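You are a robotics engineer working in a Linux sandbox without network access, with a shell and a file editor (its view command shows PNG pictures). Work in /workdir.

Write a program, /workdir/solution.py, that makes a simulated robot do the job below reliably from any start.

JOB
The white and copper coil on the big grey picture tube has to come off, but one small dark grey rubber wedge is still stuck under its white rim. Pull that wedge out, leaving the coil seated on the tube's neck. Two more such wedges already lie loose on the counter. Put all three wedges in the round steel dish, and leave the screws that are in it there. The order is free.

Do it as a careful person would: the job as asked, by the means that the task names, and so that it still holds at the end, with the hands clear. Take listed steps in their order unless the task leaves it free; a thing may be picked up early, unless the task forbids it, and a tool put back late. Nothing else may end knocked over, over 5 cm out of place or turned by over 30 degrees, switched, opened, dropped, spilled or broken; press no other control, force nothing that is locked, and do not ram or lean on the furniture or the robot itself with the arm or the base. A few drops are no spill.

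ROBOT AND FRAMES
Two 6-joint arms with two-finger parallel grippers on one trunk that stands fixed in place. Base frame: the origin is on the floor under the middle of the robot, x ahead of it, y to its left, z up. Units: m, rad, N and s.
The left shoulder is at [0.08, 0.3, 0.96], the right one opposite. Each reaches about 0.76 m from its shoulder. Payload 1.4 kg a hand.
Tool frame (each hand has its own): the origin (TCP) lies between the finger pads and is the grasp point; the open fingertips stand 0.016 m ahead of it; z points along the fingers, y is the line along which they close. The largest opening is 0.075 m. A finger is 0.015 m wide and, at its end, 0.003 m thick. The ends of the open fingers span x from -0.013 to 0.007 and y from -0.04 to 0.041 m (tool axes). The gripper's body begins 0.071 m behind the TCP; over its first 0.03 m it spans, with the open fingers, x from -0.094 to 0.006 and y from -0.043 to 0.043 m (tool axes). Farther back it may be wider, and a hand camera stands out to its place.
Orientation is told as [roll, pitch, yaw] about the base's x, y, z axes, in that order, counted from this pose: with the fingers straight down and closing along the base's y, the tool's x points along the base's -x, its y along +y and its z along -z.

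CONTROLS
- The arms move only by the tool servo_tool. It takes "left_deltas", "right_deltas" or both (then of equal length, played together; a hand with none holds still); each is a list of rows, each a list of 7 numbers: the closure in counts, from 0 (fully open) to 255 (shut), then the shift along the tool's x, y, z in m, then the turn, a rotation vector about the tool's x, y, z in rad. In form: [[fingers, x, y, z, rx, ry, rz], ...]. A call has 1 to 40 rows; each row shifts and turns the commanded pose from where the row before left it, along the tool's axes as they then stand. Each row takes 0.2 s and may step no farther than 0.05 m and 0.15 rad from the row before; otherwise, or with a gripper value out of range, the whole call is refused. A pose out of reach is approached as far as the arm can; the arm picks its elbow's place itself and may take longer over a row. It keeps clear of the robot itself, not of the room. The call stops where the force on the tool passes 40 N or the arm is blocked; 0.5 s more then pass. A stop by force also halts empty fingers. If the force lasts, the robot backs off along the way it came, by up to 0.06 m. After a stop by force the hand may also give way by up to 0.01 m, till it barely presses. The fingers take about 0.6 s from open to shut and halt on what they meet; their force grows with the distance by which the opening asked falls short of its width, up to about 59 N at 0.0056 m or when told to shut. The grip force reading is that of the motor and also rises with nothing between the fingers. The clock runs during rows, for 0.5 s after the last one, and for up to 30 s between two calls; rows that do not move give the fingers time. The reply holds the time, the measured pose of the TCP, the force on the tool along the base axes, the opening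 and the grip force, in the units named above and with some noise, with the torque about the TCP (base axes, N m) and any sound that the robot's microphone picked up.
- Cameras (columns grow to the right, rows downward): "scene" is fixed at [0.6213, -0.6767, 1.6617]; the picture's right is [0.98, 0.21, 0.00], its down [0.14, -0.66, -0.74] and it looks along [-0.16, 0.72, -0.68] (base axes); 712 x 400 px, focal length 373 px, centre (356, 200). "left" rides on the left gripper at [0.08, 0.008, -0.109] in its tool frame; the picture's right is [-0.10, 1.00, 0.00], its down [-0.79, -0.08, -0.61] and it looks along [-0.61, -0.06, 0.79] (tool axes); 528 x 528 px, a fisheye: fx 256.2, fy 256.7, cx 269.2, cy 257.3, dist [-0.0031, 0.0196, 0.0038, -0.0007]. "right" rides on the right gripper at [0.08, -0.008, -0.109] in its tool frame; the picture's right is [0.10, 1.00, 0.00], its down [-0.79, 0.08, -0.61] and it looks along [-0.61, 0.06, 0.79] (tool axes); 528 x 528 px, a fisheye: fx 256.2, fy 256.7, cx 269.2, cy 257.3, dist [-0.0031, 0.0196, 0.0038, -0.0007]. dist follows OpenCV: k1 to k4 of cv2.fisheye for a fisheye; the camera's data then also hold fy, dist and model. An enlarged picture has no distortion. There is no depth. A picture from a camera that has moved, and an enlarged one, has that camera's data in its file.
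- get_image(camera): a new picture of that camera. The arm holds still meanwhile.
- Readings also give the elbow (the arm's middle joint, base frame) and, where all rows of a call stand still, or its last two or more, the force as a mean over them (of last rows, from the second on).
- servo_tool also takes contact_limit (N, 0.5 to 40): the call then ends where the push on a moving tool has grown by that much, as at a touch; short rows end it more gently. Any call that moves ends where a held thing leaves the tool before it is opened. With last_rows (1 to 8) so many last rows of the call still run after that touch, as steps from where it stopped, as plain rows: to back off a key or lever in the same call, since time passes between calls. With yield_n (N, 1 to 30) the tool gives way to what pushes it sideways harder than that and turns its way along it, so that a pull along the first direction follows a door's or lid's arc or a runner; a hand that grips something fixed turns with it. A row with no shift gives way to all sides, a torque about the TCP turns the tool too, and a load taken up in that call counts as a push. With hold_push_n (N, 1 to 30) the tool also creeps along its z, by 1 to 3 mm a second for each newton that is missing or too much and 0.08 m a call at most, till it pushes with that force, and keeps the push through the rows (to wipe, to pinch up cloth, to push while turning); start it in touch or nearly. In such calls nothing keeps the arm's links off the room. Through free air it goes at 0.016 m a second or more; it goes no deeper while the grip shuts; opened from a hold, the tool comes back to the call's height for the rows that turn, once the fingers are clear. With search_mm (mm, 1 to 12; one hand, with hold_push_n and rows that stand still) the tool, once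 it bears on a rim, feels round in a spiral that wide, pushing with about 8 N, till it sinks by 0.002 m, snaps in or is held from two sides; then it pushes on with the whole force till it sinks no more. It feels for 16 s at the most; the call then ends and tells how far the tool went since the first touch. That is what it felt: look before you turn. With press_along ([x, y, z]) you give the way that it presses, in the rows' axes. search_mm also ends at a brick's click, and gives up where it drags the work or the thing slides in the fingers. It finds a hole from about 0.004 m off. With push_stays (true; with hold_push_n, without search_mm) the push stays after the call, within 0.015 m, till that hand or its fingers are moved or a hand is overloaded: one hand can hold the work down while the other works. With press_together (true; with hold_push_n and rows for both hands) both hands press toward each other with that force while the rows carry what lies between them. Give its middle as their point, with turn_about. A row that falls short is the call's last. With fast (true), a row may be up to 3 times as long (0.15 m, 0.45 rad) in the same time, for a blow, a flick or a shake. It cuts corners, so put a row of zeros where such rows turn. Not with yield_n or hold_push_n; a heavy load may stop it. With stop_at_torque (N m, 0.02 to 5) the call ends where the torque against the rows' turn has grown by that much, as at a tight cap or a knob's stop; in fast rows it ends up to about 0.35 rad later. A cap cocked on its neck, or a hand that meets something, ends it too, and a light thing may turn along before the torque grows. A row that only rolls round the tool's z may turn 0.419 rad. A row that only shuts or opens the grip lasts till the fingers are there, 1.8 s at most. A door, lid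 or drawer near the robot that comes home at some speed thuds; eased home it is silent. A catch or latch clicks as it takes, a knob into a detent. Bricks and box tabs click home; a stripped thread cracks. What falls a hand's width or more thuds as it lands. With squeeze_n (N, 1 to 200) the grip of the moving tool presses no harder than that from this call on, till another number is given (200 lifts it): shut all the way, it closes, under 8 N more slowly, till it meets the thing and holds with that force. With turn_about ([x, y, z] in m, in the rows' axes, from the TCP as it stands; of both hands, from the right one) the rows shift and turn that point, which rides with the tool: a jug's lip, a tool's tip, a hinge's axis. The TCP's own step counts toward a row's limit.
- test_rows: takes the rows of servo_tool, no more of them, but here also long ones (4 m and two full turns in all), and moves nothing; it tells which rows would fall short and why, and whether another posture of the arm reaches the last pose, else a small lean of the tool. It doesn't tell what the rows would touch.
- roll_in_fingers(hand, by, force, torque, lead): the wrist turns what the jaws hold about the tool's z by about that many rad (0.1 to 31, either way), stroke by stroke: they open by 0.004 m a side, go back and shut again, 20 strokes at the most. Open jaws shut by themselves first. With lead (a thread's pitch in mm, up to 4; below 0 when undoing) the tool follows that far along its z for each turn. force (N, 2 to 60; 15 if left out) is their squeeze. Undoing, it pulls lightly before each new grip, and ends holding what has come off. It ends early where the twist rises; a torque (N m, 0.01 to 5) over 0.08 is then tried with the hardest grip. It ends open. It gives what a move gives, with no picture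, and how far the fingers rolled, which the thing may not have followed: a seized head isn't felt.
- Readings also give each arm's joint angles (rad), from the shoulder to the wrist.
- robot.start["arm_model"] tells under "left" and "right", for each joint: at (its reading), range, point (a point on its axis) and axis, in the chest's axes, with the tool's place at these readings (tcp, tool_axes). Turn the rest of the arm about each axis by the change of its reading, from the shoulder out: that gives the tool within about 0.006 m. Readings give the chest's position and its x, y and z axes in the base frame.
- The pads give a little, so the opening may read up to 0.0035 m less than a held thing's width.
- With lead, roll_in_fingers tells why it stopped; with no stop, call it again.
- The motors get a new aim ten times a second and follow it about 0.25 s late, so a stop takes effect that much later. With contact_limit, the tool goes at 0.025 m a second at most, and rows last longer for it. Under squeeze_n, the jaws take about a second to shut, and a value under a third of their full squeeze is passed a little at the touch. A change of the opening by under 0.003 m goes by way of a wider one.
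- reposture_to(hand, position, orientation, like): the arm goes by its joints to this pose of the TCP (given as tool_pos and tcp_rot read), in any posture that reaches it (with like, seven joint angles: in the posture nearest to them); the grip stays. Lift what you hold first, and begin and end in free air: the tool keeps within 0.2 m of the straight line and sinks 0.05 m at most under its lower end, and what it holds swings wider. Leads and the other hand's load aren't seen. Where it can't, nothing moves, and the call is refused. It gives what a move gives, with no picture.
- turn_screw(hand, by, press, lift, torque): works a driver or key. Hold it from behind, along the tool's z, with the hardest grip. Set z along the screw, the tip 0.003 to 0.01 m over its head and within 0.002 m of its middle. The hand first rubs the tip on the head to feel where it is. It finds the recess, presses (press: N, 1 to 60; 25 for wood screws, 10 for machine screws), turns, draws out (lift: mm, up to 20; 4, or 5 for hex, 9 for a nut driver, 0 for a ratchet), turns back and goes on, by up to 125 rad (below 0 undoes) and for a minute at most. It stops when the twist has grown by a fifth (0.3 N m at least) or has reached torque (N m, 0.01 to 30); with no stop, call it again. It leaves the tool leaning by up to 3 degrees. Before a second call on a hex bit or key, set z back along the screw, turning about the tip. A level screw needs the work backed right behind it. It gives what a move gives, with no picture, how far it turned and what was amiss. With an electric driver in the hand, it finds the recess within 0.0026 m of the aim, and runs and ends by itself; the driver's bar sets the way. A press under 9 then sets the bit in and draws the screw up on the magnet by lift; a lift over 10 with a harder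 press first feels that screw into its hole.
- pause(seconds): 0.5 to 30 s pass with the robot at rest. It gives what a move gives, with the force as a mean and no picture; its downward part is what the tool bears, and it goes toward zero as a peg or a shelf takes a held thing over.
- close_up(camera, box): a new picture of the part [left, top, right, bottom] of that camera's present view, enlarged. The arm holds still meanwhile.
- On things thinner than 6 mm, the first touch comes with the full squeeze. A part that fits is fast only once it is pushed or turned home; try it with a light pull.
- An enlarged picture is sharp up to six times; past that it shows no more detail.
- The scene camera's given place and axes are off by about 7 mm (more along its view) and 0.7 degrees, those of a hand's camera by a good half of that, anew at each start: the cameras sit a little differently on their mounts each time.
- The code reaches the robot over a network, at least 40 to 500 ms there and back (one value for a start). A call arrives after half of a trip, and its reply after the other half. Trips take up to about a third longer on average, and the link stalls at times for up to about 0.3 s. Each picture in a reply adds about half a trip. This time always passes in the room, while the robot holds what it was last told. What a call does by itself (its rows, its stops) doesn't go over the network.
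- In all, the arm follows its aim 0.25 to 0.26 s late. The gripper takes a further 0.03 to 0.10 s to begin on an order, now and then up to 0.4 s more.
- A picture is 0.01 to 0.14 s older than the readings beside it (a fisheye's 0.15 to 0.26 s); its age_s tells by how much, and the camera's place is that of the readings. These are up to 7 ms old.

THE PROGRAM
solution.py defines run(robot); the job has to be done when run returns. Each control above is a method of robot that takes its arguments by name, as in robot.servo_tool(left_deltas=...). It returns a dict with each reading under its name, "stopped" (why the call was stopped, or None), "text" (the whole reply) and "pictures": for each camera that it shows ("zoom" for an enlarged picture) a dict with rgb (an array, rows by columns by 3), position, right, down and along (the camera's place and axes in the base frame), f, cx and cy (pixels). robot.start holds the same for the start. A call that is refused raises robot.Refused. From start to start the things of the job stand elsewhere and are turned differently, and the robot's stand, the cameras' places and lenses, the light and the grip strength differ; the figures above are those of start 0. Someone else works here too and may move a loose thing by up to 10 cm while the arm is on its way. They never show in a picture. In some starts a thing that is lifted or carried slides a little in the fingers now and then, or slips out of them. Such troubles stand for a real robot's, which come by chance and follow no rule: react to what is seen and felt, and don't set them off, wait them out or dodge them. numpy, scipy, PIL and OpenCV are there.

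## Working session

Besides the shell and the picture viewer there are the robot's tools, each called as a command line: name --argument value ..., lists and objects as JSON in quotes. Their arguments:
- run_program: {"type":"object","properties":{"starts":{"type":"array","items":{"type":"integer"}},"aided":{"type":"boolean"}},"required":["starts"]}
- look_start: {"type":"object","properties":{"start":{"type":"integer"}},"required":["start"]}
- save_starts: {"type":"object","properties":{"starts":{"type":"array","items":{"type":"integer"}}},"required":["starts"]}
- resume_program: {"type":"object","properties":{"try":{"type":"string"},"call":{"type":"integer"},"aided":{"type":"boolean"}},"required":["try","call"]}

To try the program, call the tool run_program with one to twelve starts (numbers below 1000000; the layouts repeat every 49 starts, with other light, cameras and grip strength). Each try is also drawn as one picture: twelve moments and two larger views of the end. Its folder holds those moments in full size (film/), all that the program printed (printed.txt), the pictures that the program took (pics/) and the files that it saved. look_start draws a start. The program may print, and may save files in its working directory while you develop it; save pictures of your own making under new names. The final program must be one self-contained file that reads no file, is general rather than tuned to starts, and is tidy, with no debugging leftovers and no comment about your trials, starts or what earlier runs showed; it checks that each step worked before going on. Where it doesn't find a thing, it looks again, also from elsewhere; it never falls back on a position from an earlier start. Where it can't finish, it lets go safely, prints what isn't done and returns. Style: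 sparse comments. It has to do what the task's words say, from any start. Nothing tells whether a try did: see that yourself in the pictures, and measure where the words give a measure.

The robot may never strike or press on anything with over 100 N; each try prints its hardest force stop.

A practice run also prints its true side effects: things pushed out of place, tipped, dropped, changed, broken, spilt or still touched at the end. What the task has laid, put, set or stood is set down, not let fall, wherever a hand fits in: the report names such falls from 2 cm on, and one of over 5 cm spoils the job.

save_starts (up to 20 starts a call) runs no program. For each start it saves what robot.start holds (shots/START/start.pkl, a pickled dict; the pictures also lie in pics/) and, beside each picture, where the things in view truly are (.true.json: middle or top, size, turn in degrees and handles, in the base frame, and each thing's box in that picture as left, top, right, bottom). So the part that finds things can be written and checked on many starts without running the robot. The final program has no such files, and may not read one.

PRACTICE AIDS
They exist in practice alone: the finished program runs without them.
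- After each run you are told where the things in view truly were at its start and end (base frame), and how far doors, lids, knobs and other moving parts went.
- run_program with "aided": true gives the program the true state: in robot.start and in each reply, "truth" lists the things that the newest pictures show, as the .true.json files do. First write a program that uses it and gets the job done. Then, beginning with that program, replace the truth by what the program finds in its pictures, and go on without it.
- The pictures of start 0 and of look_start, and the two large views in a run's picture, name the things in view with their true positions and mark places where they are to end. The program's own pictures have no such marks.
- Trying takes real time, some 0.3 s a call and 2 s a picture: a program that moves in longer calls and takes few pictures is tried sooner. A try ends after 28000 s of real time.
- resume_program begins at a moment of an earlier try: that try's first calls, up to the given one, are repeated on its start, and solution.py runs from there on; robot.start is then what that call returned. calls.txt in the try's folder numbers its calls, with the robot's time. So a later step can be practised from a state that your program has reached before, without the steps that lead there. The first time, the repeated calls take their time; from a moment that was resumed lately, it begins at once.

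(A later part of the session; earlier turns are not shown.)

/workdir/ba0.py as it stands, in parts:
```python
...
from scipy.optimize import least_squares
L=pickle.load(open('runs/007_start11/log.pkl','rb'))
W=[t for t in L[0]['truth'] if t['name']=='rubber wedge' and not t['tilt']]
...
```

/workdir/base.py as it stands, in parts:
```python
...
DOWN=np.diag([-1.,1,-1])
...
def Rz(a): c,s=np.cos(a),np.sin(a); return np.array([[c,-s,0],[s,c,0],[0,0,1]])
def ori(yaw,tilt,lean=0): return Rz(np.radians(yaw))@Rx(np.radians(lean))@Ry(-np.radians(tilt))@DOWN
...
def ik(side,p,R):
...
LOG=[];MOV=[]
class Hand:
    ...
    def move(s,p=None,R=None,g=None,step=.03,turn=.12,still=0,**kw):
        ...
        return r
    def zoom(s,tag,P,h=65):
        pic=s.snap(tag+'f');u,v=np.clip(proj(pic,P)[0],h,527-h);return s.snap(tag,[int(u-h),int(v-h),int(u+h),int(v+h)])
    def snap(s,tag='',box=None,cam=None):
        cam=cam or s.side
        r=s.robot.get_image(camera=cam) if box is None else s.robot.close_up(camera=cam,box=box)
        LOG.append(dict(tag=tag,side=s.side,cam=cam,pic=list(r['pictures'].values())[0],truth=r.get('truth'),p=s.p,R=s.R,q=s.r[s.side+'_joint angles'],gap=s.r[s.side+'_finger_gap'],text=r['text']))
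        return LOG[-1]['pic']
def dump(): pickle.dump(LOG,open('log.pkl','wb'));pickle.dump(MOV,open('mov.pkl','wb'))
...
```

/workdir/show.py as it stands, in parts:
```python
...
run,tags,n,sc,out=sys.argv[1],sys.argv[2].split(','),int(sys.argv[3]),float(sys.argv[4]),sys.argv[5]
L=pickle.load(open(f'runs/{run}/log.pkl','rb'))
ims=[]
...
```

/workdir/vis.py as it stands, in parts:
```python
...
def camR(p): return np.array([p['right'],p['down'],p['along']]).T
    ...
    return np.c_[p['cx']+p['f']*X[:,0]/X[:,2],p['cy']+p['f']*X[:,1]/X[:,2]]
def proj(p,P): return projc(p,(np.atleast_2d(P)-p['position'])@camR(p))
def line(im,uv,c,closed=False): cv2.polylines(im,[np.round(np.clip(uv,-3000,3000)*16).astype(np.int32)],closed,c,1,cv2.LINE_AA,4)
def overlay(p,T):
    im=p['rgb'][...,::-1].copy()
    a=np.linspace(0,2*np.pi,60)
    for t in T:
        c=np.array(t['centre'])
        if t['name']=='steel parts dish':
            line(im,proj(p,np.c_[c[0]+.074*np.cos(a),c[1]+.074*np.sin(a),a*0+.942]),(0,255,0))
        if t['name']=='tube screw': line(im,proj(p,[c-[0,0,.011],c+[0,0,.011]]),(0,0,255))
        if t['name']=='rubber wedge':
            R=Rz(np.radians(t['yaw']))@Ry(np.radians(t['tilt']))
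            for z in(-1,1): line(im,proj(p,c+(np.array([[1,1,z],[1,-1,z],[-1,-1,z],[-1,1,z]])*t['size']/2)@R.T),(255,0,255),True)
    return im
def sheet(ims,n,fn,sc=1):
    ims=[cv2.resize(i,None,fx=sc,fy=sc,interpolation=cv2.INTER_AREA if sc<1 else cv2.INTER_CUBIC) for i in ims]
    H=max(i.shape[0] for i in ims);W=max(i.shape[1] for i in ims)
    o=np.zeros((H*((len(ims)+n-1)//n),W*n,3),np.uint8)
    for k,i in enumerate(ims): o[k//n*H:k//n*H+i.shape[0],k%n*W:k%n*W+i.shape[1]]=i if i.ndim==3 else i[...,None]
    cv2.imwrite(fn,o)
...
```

```bash
cd /workdir; cat > fit0.py <<'E'
from vis import *
from scipy.optimize import least_squares
from scipy.spatial import ConvexHull
def edges(m):
    # m: w0,h0,xk,wk,hk,wn,hn,xn,xm,wm
    w0,h0,xk,wk,hk,wn,hn,xn,wm=m
    E=[];X,Y,Z=np.eye(3);S=np.array([-.36,0,.93])
    E+=[((21,-w0,0),(21,w0,0),X,-Z),((21,-w0,h0),(21,w0,h0),X,Z),((-21,-wn,0),(-21,wn,0),-X,-Z),((xn,-wn,hn),(xn,wn,hn),-X,S),((xk,-wk,hk),(xk,wk,hk),Z,S)]
    for s in(1,-1):
        N=np.array([-.02,s,0]);N2=np.array([-.15,s,0])
        E+=[((21,s*w0,0),(21,s*w0,h0),X,N),((21,s*w0,h0),(xk,s*wk,hk),Z,N),((21,s*w0,0),(14,s*(w0*.7+wk*.3),0),-Z,N),((-12,s*wm,0),(-21,s*wn,0),-Z,N2),((-21,s*wn,0),(xn,s*wn,hn),-X,N2)]
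        a=np.array([xk,s*wk,hk]);b=np.array([xn,s*wn,hn])
        E+=[(a,a+(b-a)*.25,S,N),(a+(b-a)*.7,b,S,N2)]
    return E
m0=np.array([9.2,13.2,-3,8.7,12,6.5,5.3,-20.7,7.8])
NS=[max(2,int(np.linalg.norm(np.subtract(a,b))/1.2)) for a,b,_,_ in edges(m0)]
def samples(m):
    P=[];T=[];N=[];I=[]
    for i,((a,b,n1,n2),n) in enumerate(zip(edges(m),NS)):
        a=np.array(a,float);b=np.array(b,float);l=np.linalg.norm(b-a)
        for t in np.linspace(1/l,1-1/l,n):P.append(a+(b-a)*t);T.append((b-a)/l);N.append([n1,n2]);I.append(i)
    return np.array(P)*1e-3,np.array(T),np.array(N),np.array(I)
def search(img,uv,nrm,rng):
    s=np.arange(-rng-1.5,rng+1.6,.5);tg=nrm[:,::-1]*[1,-1];prof=0
    for k in(-3,-1.5,0,1.5,3):
        xy=(uv[:,None]+s[None,:,None]*nrm[:,None]+k*tg[:,None]).astype(np.float32)
        prof=prof+cv2.remap(img,xy,None,cv2.INTER_LINEAR,borderMode=cv2.BORDER_REPLICATE)/5
    g=np.linalg.norm(prof[:,4:]-prof[:,:-4],axis=2);s=s[2:-2]
    pk=(g[:,1:-1]>=g[:,:-2])&(g[:,1:-1]>g[:,2:]);sc=pk*g[:,1:-1]/(g[:,1:-1]+15)*np.exp(-.5*(s[1:-1]/rng)**2)
    j=sc.argmax(1)+1;i=np.arange(len(uv));a,b,c=g[i,j-1],g[i,j],g[i,j+1]
    return s[j]+.25*(a-c)/np.minimum(a-2*b+c,-1e-6)*(sc.max(1)>0),b*(sc.max(1)>0)
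D=[]
for run in('007_start11','007_start27','007_start2'):
    L=pickle.load(open(f'runs/{run}/log.pkl','rb'))
    for i,e in enumerate(L):
        if e['tag'] not in('w','sr'):continue
        p=e['pic'];H,Wd=p['rgb'].shape[:2]
        w=min([t for t in e['truth'] if t['name']=='rubber wedge'],key=lambda t:np.linalg.norm(proj(p,t['centre'])[0]-[Wd/2,H/2]))
        u=proj(p,w['centre'])[0]
        if w['tilt'] or np.linalg.norm(u-[Wd/2,H/2])>60:continue
        g=p['rgb'].mean(2);n,lab,st,ce=cv2.connectedComponentsWithStats(cv2.morphologyEx((g<.62*np.median(g)).astype(np.uint8),cv2.MORPH_CLOSE,np.ones((15,15))))
        k=min([k for k in range(1,n) if st[k,4]>1000],key=lambda k:np.linalg.norm(ce[k]-u))
        z=(np.array(w['centre'])-p['position'])@p['along'];sh=camR(p)@np.r_[(ce[k]-u)*z/p['f'],0]
        R=Rz(np.radians(w['yaw']))
        D.append(dict(run=run,i=i,e=e,p=p,R=R,c=np.array([*w['centre'][:2],.9]),x=np.r_[0,0,0,sh-R@[.003,0,0]],img=cv2.GaussianBlur(p['rgb'].astype(np.float32),(0,0),.8),h=w['size'][2]))
def pose(d,x): return Rot.from_rotvec(x[:3]).as_matrix()@d['R'],d['c']+x[3:]
m=m0.copy()
for it,rng in enumerate([14,10,8,6,4,3,3,3,2,2]):
    P,T,N,I=samples(m)
    for d in D:
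        R,c=pose(d,d['x']);v=R.T@(d['p']['position']-c)-P;v/=np.linalg.norm(v,axis=1)[:,None];f=np.einsum('nij,nj->ni',N,v)
        k=f.max(1)>.03;uv=proj(d['p'],P[k]@R.T+c);t=proj(d['p'],(P[k]+1e-4*T[k])@R.T+c)-uv;t/=np.linalg.norm(t,axis=1)[:,None];n=t[:,::-1]*[1,-1]
        off,s=search(d['img'],uv,n,rng);d.update(k=k,q=uv+off[:,None]*n,n=n,w=s/(s+30))
        d['res']=lambda x,P,d=d:((proj(d['p'],P[d['k']]@pose(d,x)[0].T+pose(d,x)[1])-d['q'])*d['n']).sum(1)*d['w']
        sg=.04 if d['e']['tag']=='w' else .008
        d['x']=least_squares(lambda x:np.r_[d['res'](x,P),x[:3]/sg*min(rng,3),x[3:]/.01],d['x'],loss='soft_l1',f_scale=rng/4,x_scale=[1,1,1,.05,.05,.05]).x
    if it>=5:
        def f(y):
            P=samples(y[:9])[0]
            return np.concatenate([np.r_[d['res'](x,P),x[:3]/(.04 if d['e']['tag']=='w' else .008),x[3:]/.01] for d,x in zip(D,y[9:].reshape(-1,6))])
        s=least_squares(f,np.r_[m,np.concatenate([d['x'] for d in D])],loss='cauchy',f_scale=.5,x_scale='jac',max_nfev=6);m=s.x[:9];print(m.round(2),np.median(np.abs(s.fun)))
        for d,x in zip(D,s.x[9:].reshape(-1,6)):d['x']=x
ims=[]
for d in D:
    e=d['e'];R,c=pose(d,d['x']);E=Rot.from_rotvec(-d['x'][:3])
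    dp=d['c']+E.apply(e['p']-c)-e['p']
    print(d['run'],d['i'],e['tag'],d['h'],'rot',np.degrees(E.as_rotvec()).round(1),'tool',np.degrees(e['R'].T@E.as_rotvec()).round(1),'dp',(dp*1e3).round(1) if e['tag']=='w' else (camR(d['p']).T@d['x'][3:]*1e3).round(1),np.round(e['q'],2))
    im=d['p']['rgb'][...,::-1].copy();uv=proj(d['p'],P[d['k']]@R.T+c)
    for u in uv:cv2.circle(im,tuple(np.round(u*16).astype(int)),12,(0,0,255),-1,cv2.LINE_AA,4)
    ims.append(cv2.getRectSubPix(im,(300,240),tuple(uv.mean(0).round())))
sheet(ims[:20],5,'v/a.png')
E
time python3 fit0.py
```

```text
[  9.28  13.14  -2.97   8.83  11.67   6.73   4.86 -20.77   7.99] 0.19779157350648063
[  9.34  13.12  -3.03   8.89  11.62   6.8    4.76 -20.88   8.01] 0.19325747826025474
[  9.33  13.08  -2.98   8.88  11.57   6.76   4.77 -20.74   8.02] 0.184435348463591
[  9.35  13.06  -2.96   8.9   11.53   6.77   4.72 -20.69   8.03] 0.14789229840532284
[  9.35  13.02  -2.95   8.9   11.47   6.77   4.65 -20.66   8.02] 0.14165742818968294
007_start11 1 sr 0.014 rot [ 0.1  0.  -0. ] tool [-0.1  0.   0. ] dp [  20.2   63.7 -148.7] [-0.    0.14  0.    2.06  0.94  1.56 -0.  ]
007_start11 2 sr 0.013 rot [ 0.1 -0.  -0.2] tool [-0.1 -0.   0.2] dp [ -1.6 -19.4  19. ] [-0.    0.14  0.    2.06  0.94  1.56 -0.  ]
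007_start11 5 w 0.014 rot [ 1.9  0.6 -0.2] tool [-1.5  0.2  1.3] dp [-2.4 -2.2  5.2] [0.24 0.6  0.   1.15 0.78 1.57 0.01]
007_start11 7 w 0.014 rot [ 1.9  1.  -0.1] tool [-1.5  0.5  1.4] dp [-3.3 -1.9  5. ] [0.24 0.62 0.   1.23 0.58 1.57 0.  ]
007_start11 9 w 0.014 rot [ 2.  -0.9 -0.2] tool [ 0.2 -1.9  1.2] dp [-4.8 -3.3  2.7] [ 0.28  0.63  0.    1.17  0.73  1.59 -0.84]
007_start11 11 w 0.014 rot [ 2.6 -1.3 -0.7] tool [ 2.2 -1.2  1.7] dp [-4.7 -5.1  3.5] [ 0.3   0.64  0.    1.14  0.84  1.6  -1.69]
007_start11 13 w 0.014 rot [1.9 0.3 0.1] tool [-1.6 -0.2  1. ] dp [-3.4  0.3  4.7] [ 0.25  0.6   0.    1.16  0.78  1.57 -0.01]
007_start11 15 w 0.014 rot [ 1.3 -0.4 -0.8] tool [-0.8 -0.1  1.3] dp [-5.2  2.5  6.2] [0.21 0.6  0.   1.21 0.74 1.56 0.83]
007_start11 17 w 0.013 rot [ 0.4 -1.3 -1.3] tool [ 0.5 -1.3  1.2] dp [-10.2   3.4   8.1] [0.04 0.35 0.   1.55 0.65 1.58 0.  ]
007_start11 19 w 0.013 rot [ 0.4 -1.6 -1.1] tool [ 0.4 -1.6  1.1] dp [-11.1   2.6   7.5] [0.04 0.36 0.   1.64 0.44 1.57 0.  ]
007_start11 21 w 0.013 rot [ 3.3 -2.6  0.2] tool [ 0.3 -3.8  1.6] dp [-5.9 -3.8  3.9] [ 0.08  0.36  0.    1.6   0.58  1.59 -0.83]
007_start11 23 w 0.013 rot [ 1.8 -2.3 -0.6] tool [ 2.5 -0.8  1.4] dp [-6.7 -4.6  6.5] [ 0.1   0.36  0.    1.57  0.68  1.6  -1.69]
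007_start11 25 w 0.013 rot [ 0.3 -1.3 -1.1] tool [ 0.4 -1.3  1.1] dp [-10.    3.2   7.6] [ 0.04  0.32  0.    1.57  0.65  1.57 -0.01]
007_start11 27 w 0.013 rot [ 1.2 -1.1 -1.1] tool [-1.  -0.5  1.5] dp [-6.5  3.6  9.6] [-0.    0.32  0.    1.59  0.62  1.55  0.83]
007_start27 1 sr 0.014 rot [-0.8 -0.1 -0.1] tool [ 0.8 -0.1  0.1] dp [16.  -5.3  3.2] [-0.    0.14  0.    2.06  0.93  1.56 -0.  ]
007_start27 2 sr 0.013 rot [ 6.4 -3.   2.1] tool [-6.4 -3.  -2.1] dp [14.7 -3.2 15.5] [-0.    0.14  0.    2.06  0.93  1.56 -0.  ]
007_start27 17 w 0.013 rot [-0.9  3.5 -1.1] tool [1.7 3.4 0.2] dp [-4.7  2.8 -2.2] [-0.1   0.37  0.    1.52  0.66  1.57 -0.  ]
007_start27 19 w 0.013 rot [ -4.3   3.3 -11. ] tool [10.7  2.9  5.3] dp [-1.2 11.9 -4.6] [-0.1   0.37  0.    1.61  0.44  1.57 -0.  ]
007_start27 21 w 0.013 rot [-1.4  3.3 -1.7] tool [-0.8  3.8  0.4] dp [-6.4  0.1 -0.7] [-0.05  0.38  0.    1.56  0.6   1.59 -0.83]
007_start27 23 w 0.013 rot [ 5.3 -3.1  1.6] tool [ 3.5 -5.2  1.4] dp [ -6.4  -4.6 -10.8] [-0.04  0.38  0.    1.53  0.7   1.6  -1.69]
007_start27 25 w 0.013 rot [-0.5  4.3 -1. ] tool [1.3 4.2 0.3] dp [-3.5  2.2 -1.3] [-0.09  0.34  0.    1.54  0.67  1.57 -0.01]
007_start27 27 w 0.013 rot [ 0.2  3.8 -0.4] tool [3.1 2.2 0.2] dp [-2.9  0.7 -4.3] [-0.14  0.33  0.    1.57  0.62  1.55  0.83]
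007_start2 1 sr 0.014 rot [ 1.8 -0.1 -0.9] tool [-1.8 -0.1  0.9] dp [ 11.3 -15.2   7.6] [ 0.    0.14  0.    2.06  0.93  1.57 -0.  ]
007_start2 2 sr 0.013 rot [ 0.1  0.  -0.1] tool [-0.1  0.   0.1] dp [ 13.3 -14.5  18.8] [ 0.    0.14  0.    2.06  0.93  1.57 -0.  ]
007_start2 17 w 0.013 rot [-0.9 -0.1  2.2] tool [-0.6  0.  -2.3] dp [-6.8 -3.2 -1. ] [0.17 0.62 0.   1.11 0.79 1.57 0.  ]
007_start2 19 w 0.013 rot [-1.2  0.1  2.1] tool [-0.5  0.3 -2.4] dp [-7.  -2.1 -0.8] [0.17 0.63 0.   1.22 0.59 1.58 0.  ]
007_start2 21 w 0.013 rot [-1.1 -0.3  1.6] tool [ 0.1 -0.1 -1.9] dp [-5.6 -0.9 -2.4] [ 0.21  0.64  0.    1.16  0.73  1.59 -0.84]
007_start2 23 w 0.013 rot [-42.2   2.6  -6.4] tool [-16.1  36.5 -15.4] dp [  1.   53.9 -16.3] [ 0.22  0.65  0.    1.12  0.84  1.59 -1.7 ]
007_start2 25 w 0.013 rot [-0.9  0.1  2.7] tool [-0.8  0.2 -2.7] dp [-7.4 -0.3 -1.3] [ 0.17  0.6   0.    1.16  0.78  1.57 -0.01]
007_start2 27 w 0.013 rot [-1.2 -0.3  2.6] tool [-0.4  0.3 -2.9] dp [-9.7  1.2 -0. ] [0.13 0.61 0.   1.18 0.75 1.55 0.84]
real	0m16.219s
user	0m20.545s
sys	0m0.367s
```

View /workdir/v/a.png

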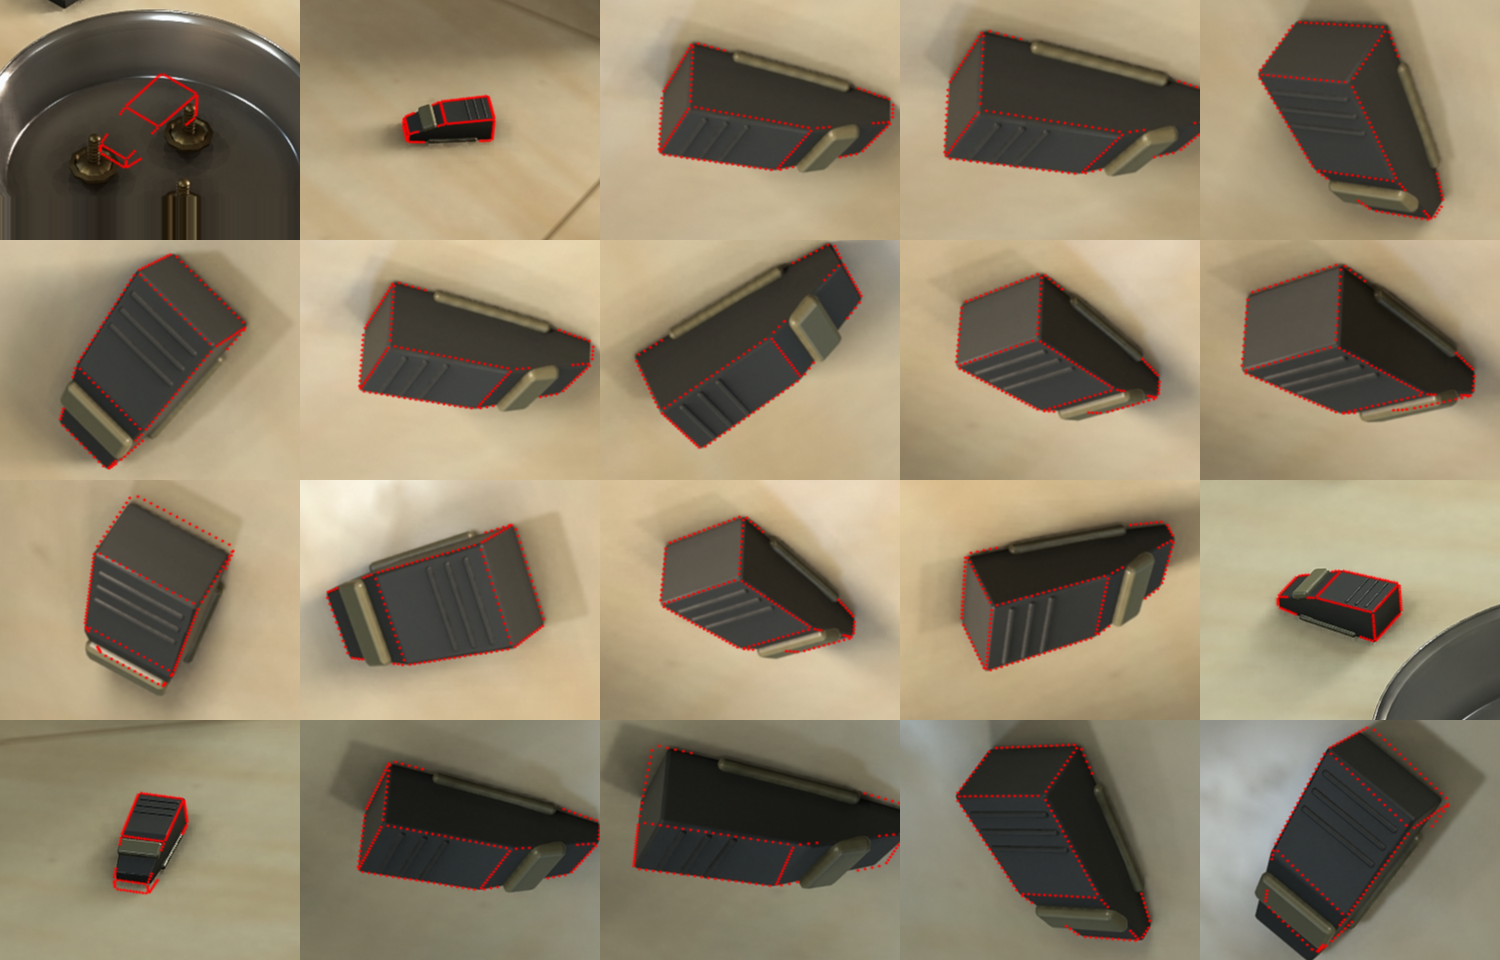

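```bash
cd /workdir; python3 - <<'E'
b=open('base.py').read()
b=b.replace("pic=s.snap(tag+'f');u,v","pic=s.cam();u,v")
b=b.replace("    def zoom(","""    def cam(s):
        p=dict(s.robot.start['pictures'][s.side]);st=s.robot.start
        R0=Rot.from_euler('xyz',st[s.side+'_tcp_rot']).as_matrix()@DOWN;M=s.R@R0.T
        p['position']=s.p+M@(p['position']-st[s.side+'_tool_pos'])
        for k in('right','down','along'):p[k]=M@p[k]
        return p
    def reach(s,p,yaw,tilt,roll=0,**kw):
        for t in range(tilt,85,2):
            R=ori(yaw,t)@Rz(np.radians(roll));q,d=ik(s.side,np.array(p),R)
            if q is not None and d<.505: return s.move(p,R,**kw)
    def zoom(""")
open('base.py','w').write(b)
E
cat > body.py <<'E'
def run(robot):
    T=robot.start['truth'];f=lambda n:[t for t in (LOG[-1]['truth'] if LOG else T) if t['name']==n]
    h=Hand(robot,'right');l=Hand(robot,'left')
    sc=robot.start['pictures']['scene'];pickle.dump(robot.start,open('start.pkl','wb'))
    D=np.array(f('steel parts dish')[0]['centre']);K=np.array([t for t in f('rubber wedge') if t['tilt']][0]['centre'])
    W=[t for t in f('rubber wedge') if not t['tilt']]
    for t in f('rubber wedge')+f('steel parts dish'):
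        k=34 if t['name'][0]=='r' else 55
        u,v=proj(sc,t['centre'])[0];u=np.clip(u,k,711-k);v=np.clip(v,k,399-k)
        h.snap('s'+t['name'][0],[int(u-k),int(v-k),int(u+k),int(v+k)],'scene')
    for a in(h,l):a.snap('g0',[170,150,370,350])
    h.move(h.cp+[0,0,.11],ori(0,10));h.move((.42,-.22,1.12),ori(12,30))
    h.snap('fish');h.snap('wide',[44,20,484,460]);h.snap('g0',[170,150,370,350]);h.zoom('d',D,90)
    for w in W:
        for roll,tilt,back in [(0,30,.07),(-45,30,.05),(-95,30,.05),(0,35,.035)]:
            w=min([t for t in f('rubber wedge') if not t['tilt'] and t['size']==w['size']]+[w],key=lambda t:0)
            c=np.array(w['centre']);az=np.degrees(np.arctan2(c[1]+.3,c[0]-.06))
            R=ori(az,tilt)@Rz(np.radians(roll))
            if h.reach(c+R@np.array([.3,0,-1])*back+[0,0,.03],az,tilt,roll): h.zoom('w',c,60)
        h.move((.5,-.22,1.08),ori(10,30))
    az=np.degrees(np.arctan2(D[1]+.3,D[0]-.06))
    for tilt,z in((20,.09),(20,.05)):
        if h.reach(D+[0,0,z],az,tilt): h.zoom('d',D,140)
    h.move((.42,-.22,1.12),ori(12,30));h.move((.35,-.3,1.03),ori(0,10))
    l.move(l.cp+[0,0,.11],ori(0,10));l.move((.38,.25,1.2),ori(-5,42));l.snap('fish');l.snap('wide',[64,60,464,460])
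    c=K
    for dx,dy,dz,yaw,tilt in [(-.16,-.03,.12,13,45),(-.07,-.015,.07,13,48),(-.03,-.007,.035,13,48),(-.06,.04,.06,-25,48)]:
        if l.reach(c+[dx,dy,dz],yaw,tilt): l.zoom('k',c,60);l.snap('kf')
    az=np.degrees(np.arctan2(D[1]-.3,D[0]-.06))
    l.reach(D+[0,.1,.2],az,50)
    for tilt,z in((30,.09),(30,.05)):
        if l.reach(D+[-.01,.01,z],az,tilt): l.zoom('d',D,140)
    dump()
E
cat base.py body.py > solution.py
```

```text
(no output)
```

run_program --starts '[120,101,116,145,132,110,118,126]' --aided true

```text
start 120: the program ran to its end; ended at 76 s after 57 calls; force stops 0; side effects: none; picture: runs/008_start120/film.png
truly, at the start (base frame, m): rubber wedge middle [0.701, 0.169, 1.05], turned -167.0 degrees; steel parts dish middle [0.57, -0.11, 0.921], turned -90.0 degrees; rubber wedge middle [0.735, -0.268, 0.907], turned -86.0 degrees; rubber wedge middle [0.578, -0.226, 0.906], turned -114.0 degrees; tube screw middle [0.57, -0.136, 0.925], turned -90.0 degrees; tube screw middle [0.547, -0.097, 0.925], turned -10.0 degrees; enamel mug middle [0.57, -0.505, 0.94], turned -180.0 degrees; tube screw middle [0.593, -0.097, 0.925], turned -50.0 degrees; water bottle middle [0.69, -0.505, 1.006], turned -90.0 degrees; picture tube middle [0.816, 0.2, 1.066], turned -60.0 degrees; stove kettle middle [0.595, -0.655, 1.012], turned 180.0 degrees; lid middle [0.69, -0.505, 1.11], turned -90.0 degrees
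truly, at the end (base frame, m): rubber wedge middle [0.701, 0.169, 1.05], turned -167.0 degrees; steel parts dish middle [0.57, -0.11, 0.921], turned -90.0 degrees; rubber wedge middle [0.735, -0.268, 0.907], turned -86.0 degrees; rubber wedge middle [0.578, -0.226, 0.906], turned -114.0 degrees; tube screw middle [0.547, -0.097, 0.925], turned -10.0 degrees; tube screw middle [0.593, -0.097, 0.925], turned -50.0 degrees; tube screw middle [0.57, -0.136, 0.925], turned -90.0 degrees; enamel mug middle [0.57, -0.505, 0.94], turned -180.0 degrees; picture tube middle [0.816, 0.2, 1.066], turned -60.0 degrees; deflection yoke middle [0.79, 0.19, 1.11], turned -60.0 degrees; water bottle middle [0.69, -0.505, 1.006], turned -90.0 degrees; flat screwdriver middle [0.978, -0.23, 0.912], turned 0.0 degrees; cross-head screwdriver middle [0.953, -0.31, 0.913], turned 0.0 degrees; lid middle [0.69, -0.505, 1.11], turned -90.0 degrees; kettle lid middle [0.578, -0.655, 1.037], turned 180.0 degrees; stove kettle middle [0.595, -0.655, 1.012], turned 180.0 degrees

start 101: the program ran to its end; ended at 58 s after 57 calls; force stops 0; side effects: none; picture: runs/008_start101/film.png
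truly, at the start (base frame, m): rubber wedge middle [0.651, 0.269, 1.05], turned -167.0 degrees; steel parts dish middle [0.52, -0.01, 0.921], turned -90.0 degrees; rubber wedge middle [0.678, -0.093, 0.907], turned 61.0 degrees; rubber wedge middle [0.641, -0.149, 0.906], turned -1.0 degrees; enamel mug middle [0.52, -0.405, 0.94], turned -180.0 degrees; tube screw middle [0.52, -0.036, 0.925], turned -90.0 degrees; tube screw middle [0.497, 0.003, 0.925], turned -10.0 degrees; stove kettle middle [0.545, -0.555, 1.012], turned 180.0 degrees; water bottle middle [0.64, -0.405, 1.006], turned -90.0 degrees; kettle lid middle [0.528, -0.555, 1.037], turned 180.0 degrees; tube screw middle [0.543, 0.003, 0.925], turned -50.0 degrees; lid middle [0.64, -0.405, 1.11], turned -90.0 degrees; picture tube middle [0.766, 0.3, 1.066], turned -60.0 degrees
truly, at the end (base frame, m): rubber wedge middle [0.651, 0.269, 1.05], turned -167.0 degrees; steel parts dish middle [0.52, -0.01, 0.921], turned -90.0 degrees; rubber wedge middle [0.678, -0.093, 0.907], turned 61.0 degrees; rubber wedge middle [0.641, -0.149, 0.906], turned -1.0 degrees; tube screw middle [0.497, 0.003, 0.925], turned -10.0 degrees; tube screw middle [0.543, 0.003, 0.925], turned -50.0 degrees; tube screw middle [0.52, -0.036, 0.925], turned -90.0 degrees; enamel mug middle [0.52, -0.405, 0.94], turned -180.0 degrees; kettle lid middle [0.528, -0.555, 1.037], turned 180.0 degrees; water bottle middle [0.64, -0.405, 1.006], turned -90.0 degrees; lid middle [0.64, -0.405, 1.11], turned -90.0 degrees; stove kettle middle [0.545, -0.555, 1.012], turned 180.0 degrees; picture tube middle [0.766, 0.3, 1.066], turned -60.0 degrees; deflection yoke middle [0.74, 0.29, 1.11], turned -60.0 degrees; yoke clamp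 screw middle [0.744, 0.264, 1.159], turned to 0.0 degrees (shut 0.0, open 1080.0); flat screwdriver middle [0.928, -0.13, 0.912], turned 0.0 degrees
truly, parts that move: yoke clamp screw turns from 0 (shut) to 1080 (open) degrees: 0 at the start, 0 to 0 on the way, 0 at the end

start 116: the program ran to its end; ended at 49 s after 57 calls; force stops 0; side effects: none; picture: runs/008_start116/film.png
truly, at the start (base frame, m): rubber wedge middle [0.601, 0.219, 1.05], turned -167.0 degrees; steel parts dish middle [0.47, -0.06, 0.921], turned -90.0 degrees; rubber wedge middle [0.637, -0.206, 0.907], turned 71.0 degrees; rubber wedge middle [0.478, -0.164, 0.906], turned -179.0 degrees; enamel mug middle [0.47, -0.455, 0.94], turned -180.0 degrees; tube screw middle [0.47, -0.086, 0.925], turned -90.0 degrees; tube screw middle [0.447, -0.047, 0.925], turned -10.0 degrees; tube screw middle [0.493, -0.047, 0.925], turned -50.0 degrees; water bottle middle [0.59, -0.455, 1.006], turned -90.0 degrees; stove kettle middle [0.495, -0.605, 1.012], turned 180.0 degrees; kettle lid middle [0.478, -0.605, 1.037], turned 180.0 degrees; lid middle [0.59, -0.455, 1.11], turned -90.0 degrees; picture tube middle [0.716, 0.25, 1.066], turned -60.0 degrees; deflection yoke middle [0.69, 0.24, 1.11], turned -60.0 degrees; degaussing lead middle [0.729, 0.301, 1.006]
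truly, at the end (base frame, m): rubber wedge middle [0.601, 0.219, 1.05], turned -167.0 degrees; steel parts dish middle [0.47, -0.06, 0.921], turned -90.0 degrees; rubber wedge middle [0.637, -0.206, 0.907], turned 71.0 degrees; rubber wedge middle [0.478, -0.164, 0.906], turned -179.0 degrees; tube screw middle [0.447, -0.047, 0.925], turned -10.0 degrees; tube screw middle [0.493, -0.047, 0.925], turned -50.0 degrees; tube screw middle [0.47, -0.086, 0.925], turned -90.0 degrees; enamel mug middle [0.47, -0.455, 0.94], turned -180.0 degrees; water bottle middle [0.59, -0.455, 1.006], turned -90.0 degrees; lid middle [0.59, -0.455, 1.11], turned -90.0 degrees; kettle lid middle [0.478, -0.605, 1.037], turned 180.0 degrees; stove kettle middle [0.495, -0.605, 1.012], turned 180.0 degrees; picture tube middle [0.716, 0.25, 1.066], turned -60.0 degrees; deflection yoke middle [0.69, 0.24, 1.11], turned -60.0 degrees; flat screwdriver middle [0.878, -0.18, 0.912], turned 0.0 degrees; cross-head screwdriver middle [0.853, -0.26, 0.913], turned 0.0 degrees

start 145: the program ran to its end; ended at 66 s after 57 calls; force stops 0; side effects: none; picture: runs/008_start145/film.png
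truly, at the start (base frame, m): rubber wedge middle [0.701, 0.219, 1.05], turned -167.0 degrees; steel parts dish middle [0.57, -0.06, 0.921], turned -90.0 degrees; rubber wedge middle [0.683, -0.224, 0.907], turned -143.0 degrees; rubber wedge middle [0.738, -0.288, 0.906], turned 125.0 degrees; enamel mug middle [0.57, -0.455, 0.94], turned -180.0 degrees; tube screw middle [0.57, -0.086, 0.925], turned -90.0 degrees; tube screw middle [0.547, -0.047, 0.925], turned -10.0 degrees; tube screw middle [0.593, -0.047, 0.925], turned -50.0 degrees; water bottle middle [0.69, -0.455, 1.006], turned -90.0 degrees; stove kettle middle [0.595, -0.605, 1.012], turned 180.0 degrees; kettle lid middle [0.578, -0.605, 1.037], turned 180.0 degrees; lid middle [0.69, -0.455, 1.11], turned -90.0 degrees; picture tube middle [0.816, 0.25, 1.066], turned -60.0 degrees; deflection yoke middle [0.79, 0.24, 1.11], turned -60.0 degrees
truly, at the end (base frame, m): rubber wedge middle [0.701, 0.219, 1.05], turned -167.0 degrees; steel parts dish middle [0.57, -0.06, 0.921], turned -90.0 degrees; rubber wedge middle [0.683, -0.224, 0.907], turned -143.0 degrees; rubber wedge middle [0.738, -0.288, 0.906], turned 125.0 degrees; tube screw middle [0.547, -0.047, 0.925], turned -10.0 degrees; tube screw middle [0.593, -0.047, 0.925], turned -50.0 degrees; tube screw middle [0.57, -0.086, 0.925], turned -90.0 degrees; enamel mug middle [0.57, -0.455, 0.94], turned -180.0 degrees; picture tube middle [0.816, 0.25, 1.066], turned -60.0 degrees; water bottle middle [0.69, -0.455, 1.006], turned -90.0 degrees; kettle lid middle [0.578, -0.605, 1.037], turned 180.0 degrees; lid middle [0.69, -0.455, 1.11], turned -90.0 degrees; deflection yoke middle [0.79, 0.24, 1.11], turned -60.0 degrees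; stove kettle middle [0.595, -0.605, 1.012], turned 180.0 degrees; flat screwdriver middle [0.978, -0.18, 0.912], turned 0.0 degrees; cross-head screwdriver middle [0.953, -0.26, 0.913], turned 0.0 degrees

start 132: the program ran to its end; ended at 56 s after 57 calls; force stops 0; side effects: none; picture: runs/008_start132/film.png
truly, at the start (base frame, m): rubber wedge middle [0.601, 0.219, 1.05], turned -167.0 degrees; steel parts dish middle [0.47, -0.06, 0.921], turned -90.0 degrees; rubber wedge middle [0.628, -0.219, 0.907], turned 105.0 degrees; rubber wedge middle [0.638, -0.326, 0.906], turned 6.0 degrees; enamel mug middle [0.47, -0.455, 0.94], turned -180.0 degrees; tube screw middle [0.47, -0.086, 0.925], turned -90.0 degrees; tube screw middle [0.447, -0.047, 0.925], turned -10.0 degrees; tube screw middle [0.493, -0.047, 0.925], turned -50.0 degrees; water bottle middle [0.59, -0.455, 1.006], turned -90.0 degrees; stove kettle middle [0.495, -0.605, 1.012], turned 180.0 degrees; kettle lid middle [0.478, -0.605, 1.037], turned 180.0 degrees; lid middle [0.59, -0.455, 1.11], turned -90.0 degrees; picture tube middle [0.716, 0.25, 1.066], turned -60.0 degrees; deflection yoke middle [0.69, 0.24, 1.11], turned -60.0 degrees; degaussing lead middle [0.729, 0.301, 1.006]
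truly, at the end (base frame, m): rubber wedge middle [0.601, 0.219, 1.05], turned -167.0 degrees; steel parts dish middle [0.47, -0.06, 0.921], turned -90.0 degrees; rubber wedge middle [0.628, -0.219, 0.907], turned 105.0 degrees; rubber wedge middle [0.638, -0.326, 0.906], turned 6.0 degrees; tube screw middle [0.447, -0.047, 0.925], turned -10.0 degrees; tube screw middle [0.47, -0.086, 0.925], turned -90.0 degrees; tube screw middle [0.493, -0.047, 0.925], turned -50.0 degrees; enamel mug middle [0.47, -0.455, 0.94], turned -180.0 degrees; water bottle middle [0.59, -0.455, 1.006], turned -90.0 degrees; lid middle [0.59, -0.455, 1.11], turned -90.0 degrees; kettle lid middle [0.478, -0.605, 1.037], turned 180.0 degrees; stove kettle middle [0.495, -0.605, 1.012], turned 180.0 degrees; picture tube middle [0.716, 0.25, 1.066], turned -60.0 degrees; deflection yoke middle [0.69, 0.24, 1.11], turned -60.0 degrees; yoke clamp screw middle [0.694, 0.214, 1.159], turned to 0.0 degrees (shut 0.0, open 1080.0); cross-head screwdriver middle [0.853, -0.26, 0.913], turned 0.0 degrees
truly, parts that move: yoke clamp screw turns from 0 (shut) to 1080 (open) degrees: 0 at the start, 0 to 0 on the way, 0 at the end

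start 110: the program ran to its end; ended at 79 s after 57 calls; force stops 0; side effects: none; picture: runs/008_start110/film.png
truly, at the start (base frame, m): rubber wedge middle [0.601, 0.169, 1.05], turned -167.0 degrees; steel parts dish middle [0.47, -0.11, 0.921], turned -90.0 degrees; rubber wedge middle [0.558, -0.241, 0.907], turned -92.0 degrees; rubber wedge middle [0.531, -0.378, 0.906], turned -22.0 degrees; tube screw middle [0.47, -0.136, 0.925], turned -90.0 degrees; tube screw middle [0.447, -0.097, 0.925], turned -10.0 degrees; enamel mug middle [0.47, -0.505, 0.94], turned -180.0 degrees; tube screw middle [0.493, -0.097, 0.925], turned -50.0 degrees; water bottle middle [0.59, -0.505, 1.006], turned -90.0 degrees; picture tube middle [0.716, 0.2, 1.066], turned -60.0 degrees; stove kettle middle [0.495, -0.655, 1.012], turned 180.0 degrees; lid middle [0.59, -0.505, 1.11], turned -90.0 degrees; degaussing lead middle [0.729, 0.251, 1.006]
truly, at the end (base frame, m): rubber wedge middle [0.601, 0.169, 1.05], turned -167.0 degrees; steel parts dish middle [0.47, -0.11, 0.921], turned -90.0 degrees; rubber wedge middle [0.558, -0.241, 0.907], turned -92.0 degrees; rubber wedge middle [0.531, -0.378, 0.906], turned -22.0 degrees; tube screw middle [0.447, -0.097, 0.925], turned -10.0 degrees; tube screw middle [0.493, -0.097, 0.925], turned -50.0 degrees; tube screw middle [0.47, -0.136, 0.925], turned -90.0 degrees; enamel mug middle [0.47, -0.505, 0.94], turned -180.0 degrees; water bottle middle [0.59, -0.505, 1.006], turned -90.0 degrees; lid middle [0.59, -0.505, 1.11], turned -90.0 degrees; picture tube middle [0.716, 0.2, 1.066], turned -60.0 degrees; kettle lid middle [0.478, -0.655, 1.037], turned 180.0 degrees; deflection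 yoke middle [0.69, 0.19, 1.11], turned -60.0 degrees; stove kettle middle [0.495, -0.655, 1.012], turned 180.0 degrees; flat screwdriver middle [0.878, -0.23, 0.912], turned 0.0 degrees; cross-head screwdriver middle [0.853, -0.31, 0.913], turned 0.0 degrees
truly, parts that move: kitchen scale tare button slides from 0 (shut) to 2 (open) mm: -0 at the start, -0 to -0 on the way, -0 at the end

start 118: the program ran to its end; ended at 69 s after 57 calls; force stops 0; side effects: none; picture: runs/008_start118/film.png
truly, at the start (base frame, m): rubber wedge middle [0.701, 0.269, 1.05], turned -167.0 degrees; steel parts dish middle [0.57, -0.01, 0.921], turned -90.0 degrees; rubber wedge middle [0.715, -0.204, 0.907], turned -106.0 degrees; rubber wedge middle [0.7, -0.141, 0.906], turned 3.0 degrees; enamel mug middle [0.57, -0.405, 0.94], turned -180.0 degrees; tube screw middle [0.57, -0.036, 0.925], turned -90.0 degrees; water bottle middle [0.69, -0.405, 1.006], turned -90.0 degrees; stove kettle middle [0.595, -0.555, 1.012], turned 180.0 degrees; tube screw middle [0.547, 0.003, 0.925], turned -10.0 degrees; kettle lid middle [0.578, -0.555, 1.037], turned 180.0 degrees; tube screw middle [0.593, 0.003, 0.925], turned -50.0 degrees; lid middle [0.69, -0.405, 1.11], turned -90.0 degrees; picture tube middle [0.816, 0.3, 1.066], turned -60.0 degrees; deflection yoke middle [0.79, 0.29, 1.11], turned -60.0 degrees
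truly, at the end (base frame, m): rubber wedge middle [0.701, 0.269, 1.05], turned -167.0 degrees; steel parts dish middle [0.57, -0.01, 0.921], turned -90.0 degrees; rubber wedge middle [0.715, -0.204, 0.907], turned -106.0 degrees; rubber wedge middle [0.7, -0.141, 0.906], turned 3.0 degrees; tube screw middle [0.547, 0.003, 0.925], turned -10.0 degrees; tube screw middle [0.593, 0.003, 0.925], turned -50.0 degrees; tube screw middle [0.57, -0.036, 0.925], turned -90.0 degrees; enamel mug middle [0.57, -0.405, 0.94], turned -180.0 degrees; kettle lid middle [0.578, -0.555, 1.037], turned 180.0 degrees; water bottle middle [0.69, -0.405, 1.006], turned -90.0 degrees; stove kettle middle [0.595, -0.555, 1.012], turned 180.0 degrees; picture tube middle [0.816, 0.3, 1.066], turned -60.0 degrees; lid middle [0.69, -0.405, 1.11], turned -90.0 degrees; deflection yoke middle [0.79, 0.29, 1.11], turned -60.0 degrees; yoke clamp screw middle [0.794, 0.264, 1.159], turned to 0.0 degrees (shut 0.0, open 1080.0); flat screwdriver middle [0.978, -0.13, 0.912], turned 0.0 degrees
truly, parts that move: yoke clamp screw turns from 0 (shut) to 1080 (open) degrees: 0 at the start, 0 to 0 on the way, 0 at the end

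start 126: the program ran to its end; ended at 54 s after 57 calls; force stops 0; side effects: none; picture: runs/008_start126/film.png
truly, at the start (base frame, m): rubber wedge middle [0.651, 0.269, 1.05], turned -167.0 degrees; steel parts dish middle [0.52, -0.01, 0.921], turned -90.0 degrees; rubber wedge middle [0.686, -0.1, 0.907], turned -165.0 degrees; rubber wedge middle [0.553, -0.234, 0.906], turned -142.0 degrees; enamel mug middle [0.52, -0.405, 0.94], turned -180.0 degrees; tube screw middle [0.52, -0.036, 0.925], turned -90.0 degrees; tube screw middle [0.497, 0.003, 0.925], turned -10.0 degrees; stove kettle middle [0.545, -0.555, 1.012], turned 180.0 degrees; water bottle middle [0.64, -0.405, 1.006], turned -90.0 degrees; kettle lid middle [0.528, -0.555, 1.037], turned 180.0 degrees; tube screw middle [0.543, 0.003, 0.925], turned -50.0 degrees; lid middle [0.64, -0.405, 1.11], turned -90.0 degrees; picture tube middle [0.766, 0.3, 1.066], turned -60.0 degrees
truly, at the end (base frame, m): rubber wedge middle [0.651, 0.269, 1.05], turned -167.0 degrees; steel parts dish middle [0.52, -0.01, 0.921], turned -90.0 degrees; rubber wedge middle [0.709, -0.026, 0.907], turned -176.0 degrees; rubber wedge middle [0.553, -0.234, 0.906], turned -142.0 degrees; tube screw middle [0.497, 0.003, 0.925], turned -10.0 degrees; tube screw middle [0.543, 0.003, 0.925], turned -50.0 degrees; tube screw middle [0.52, -0.036, 0.925], turned -90.0 degrees; enamel mug middle [0.52, -0.405, 0.94], turned -180.0 degrees; water bottle middle [0.64, -0.405, 1.006], turned -90.0 degrees; kettle lid middle [0.528, -0.555, 1.037], turned 180.0 degrees; lid middle [0.64, -0.405, 1.11], turned -90.0 degrees; stove kettle middle [0.545, -0.555, 1.012], turned 180.0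 degrees; picture tube middle [0.766, 0.3, 1.066], turned -60.0 degrees; deflection yoke middle [0.74, 0.29, 1.11], turned -60.0 degrees; flat screwdriver middle [0.928, -0.13, 0.912], turned 0.0 degrees; cross-head screwdriver middle [0.903, -0.21, 0.913], turned 0.0 degrees
truly, parts that move: kitchen scale tare button slides from 0 (shut) to 2 (open) mm: -0 at the start, -0 to -0 on the way, -0 at the end
```

```bash
cd /workdir; cat > show2.py <<'E'
import sys,glob
from vis import *
pat,tag,idx,n,sc,out=sys.argv[1],sys.argv[2],[int(a) for a in sys.argv[3].split(',')],int(sys.argv[4]),float(sys.argv[5]),sys.argv[6]
ims=[]
for f in sorted(glob.glob(f'runs/{pat}/log.pkl')):
    L=[e for e in pickle.load(open(f,'rb')) if e['tag']==tag]
    for i in idx:
        im=L[i]['pic']['rgb'][...,::-1].copy();cv2.putText(im,f"{f.split('/')[1][9:]} {i}",(3,18),0,.6,(0,255,255),2);ims.append(im)
sheet(ims,n,out,sc)
E
python3 show2.py '008*' wide 0,1 4 .72 v/a.png
```

```text
(no output)
```

View /workdir/v/a.png

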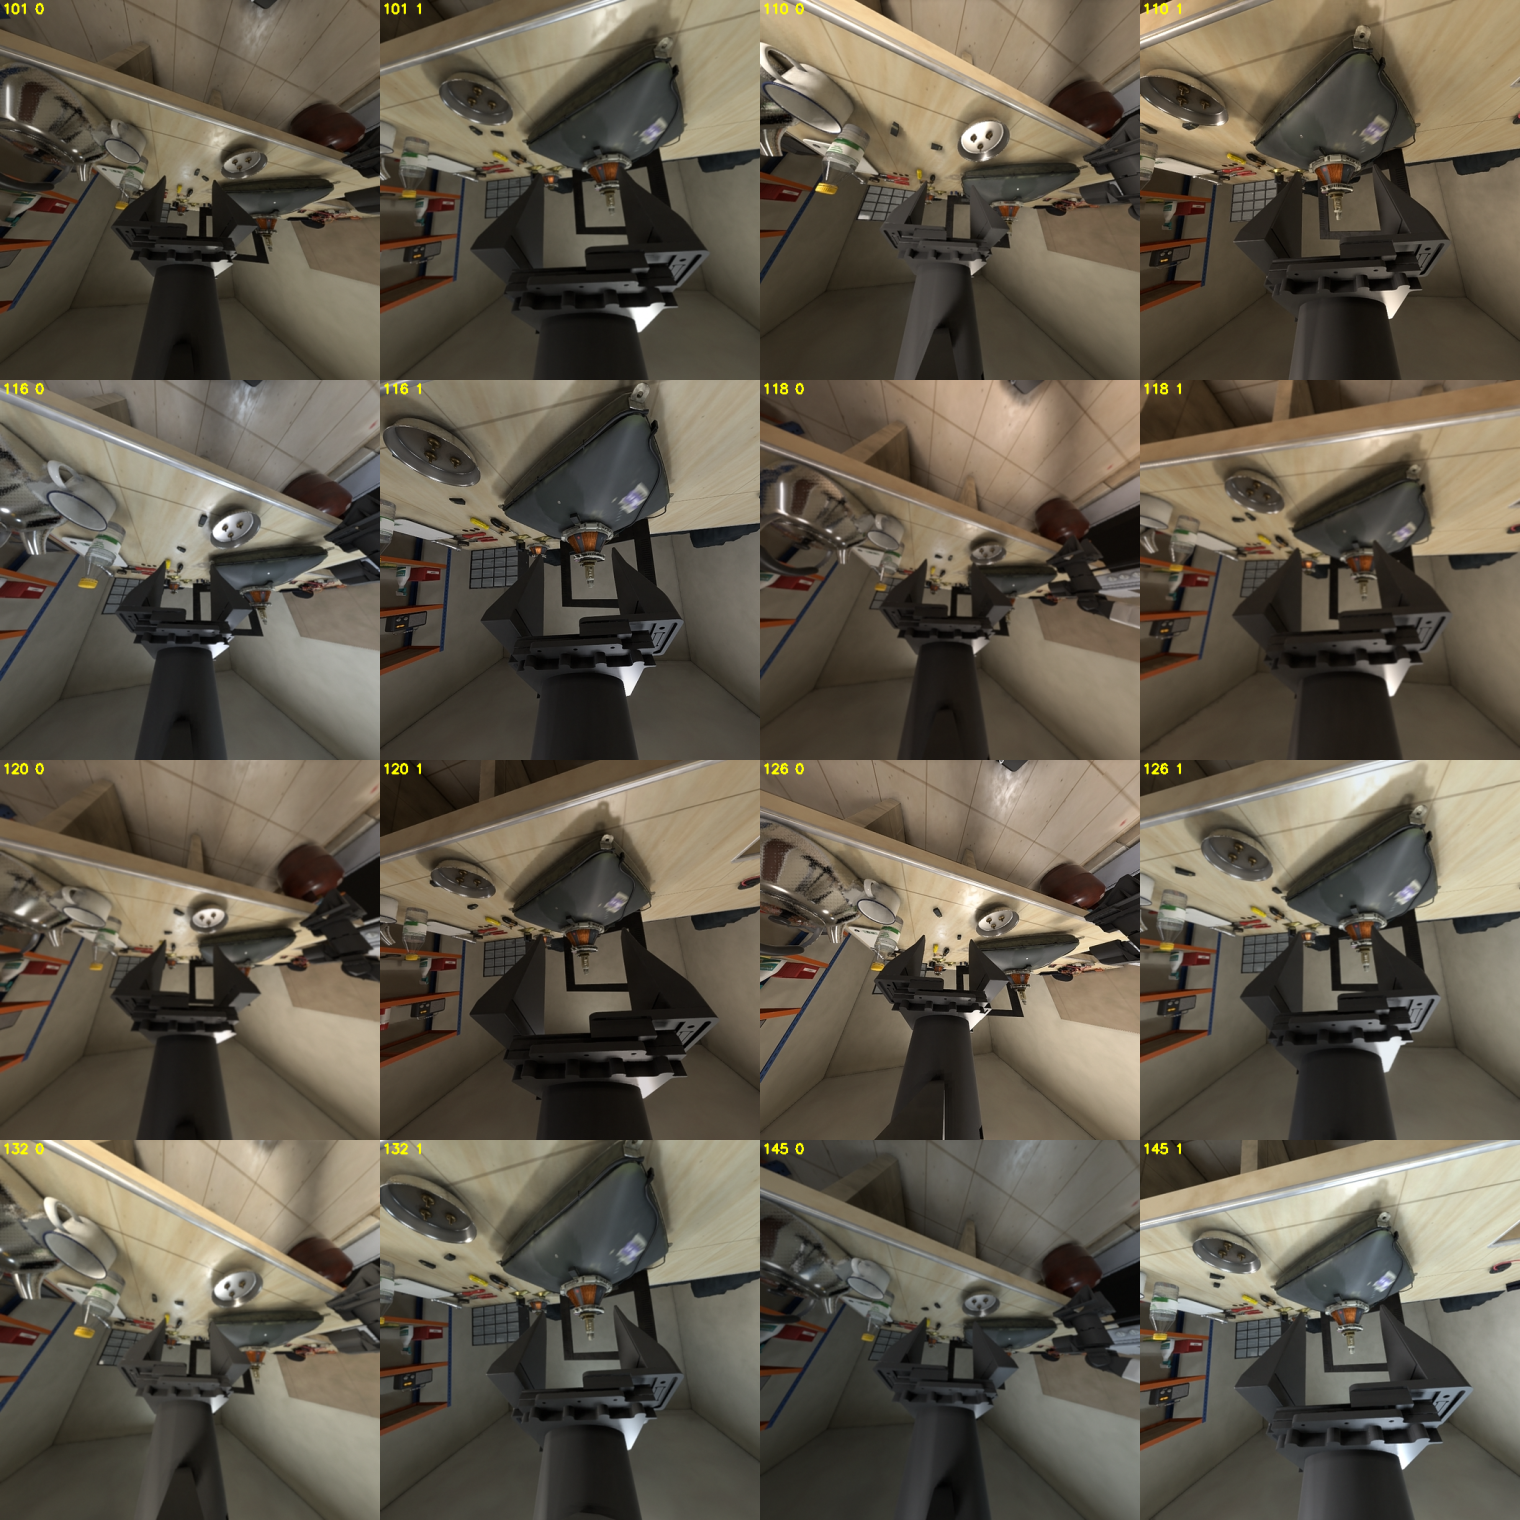

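```bash
cd /workdir; python3 show2.py '008*' d 1,3 4 .7 v/a.png; python3 show2.py '008*' k 0,2 4 .7 v/b.png
```

```text
(no output)
```

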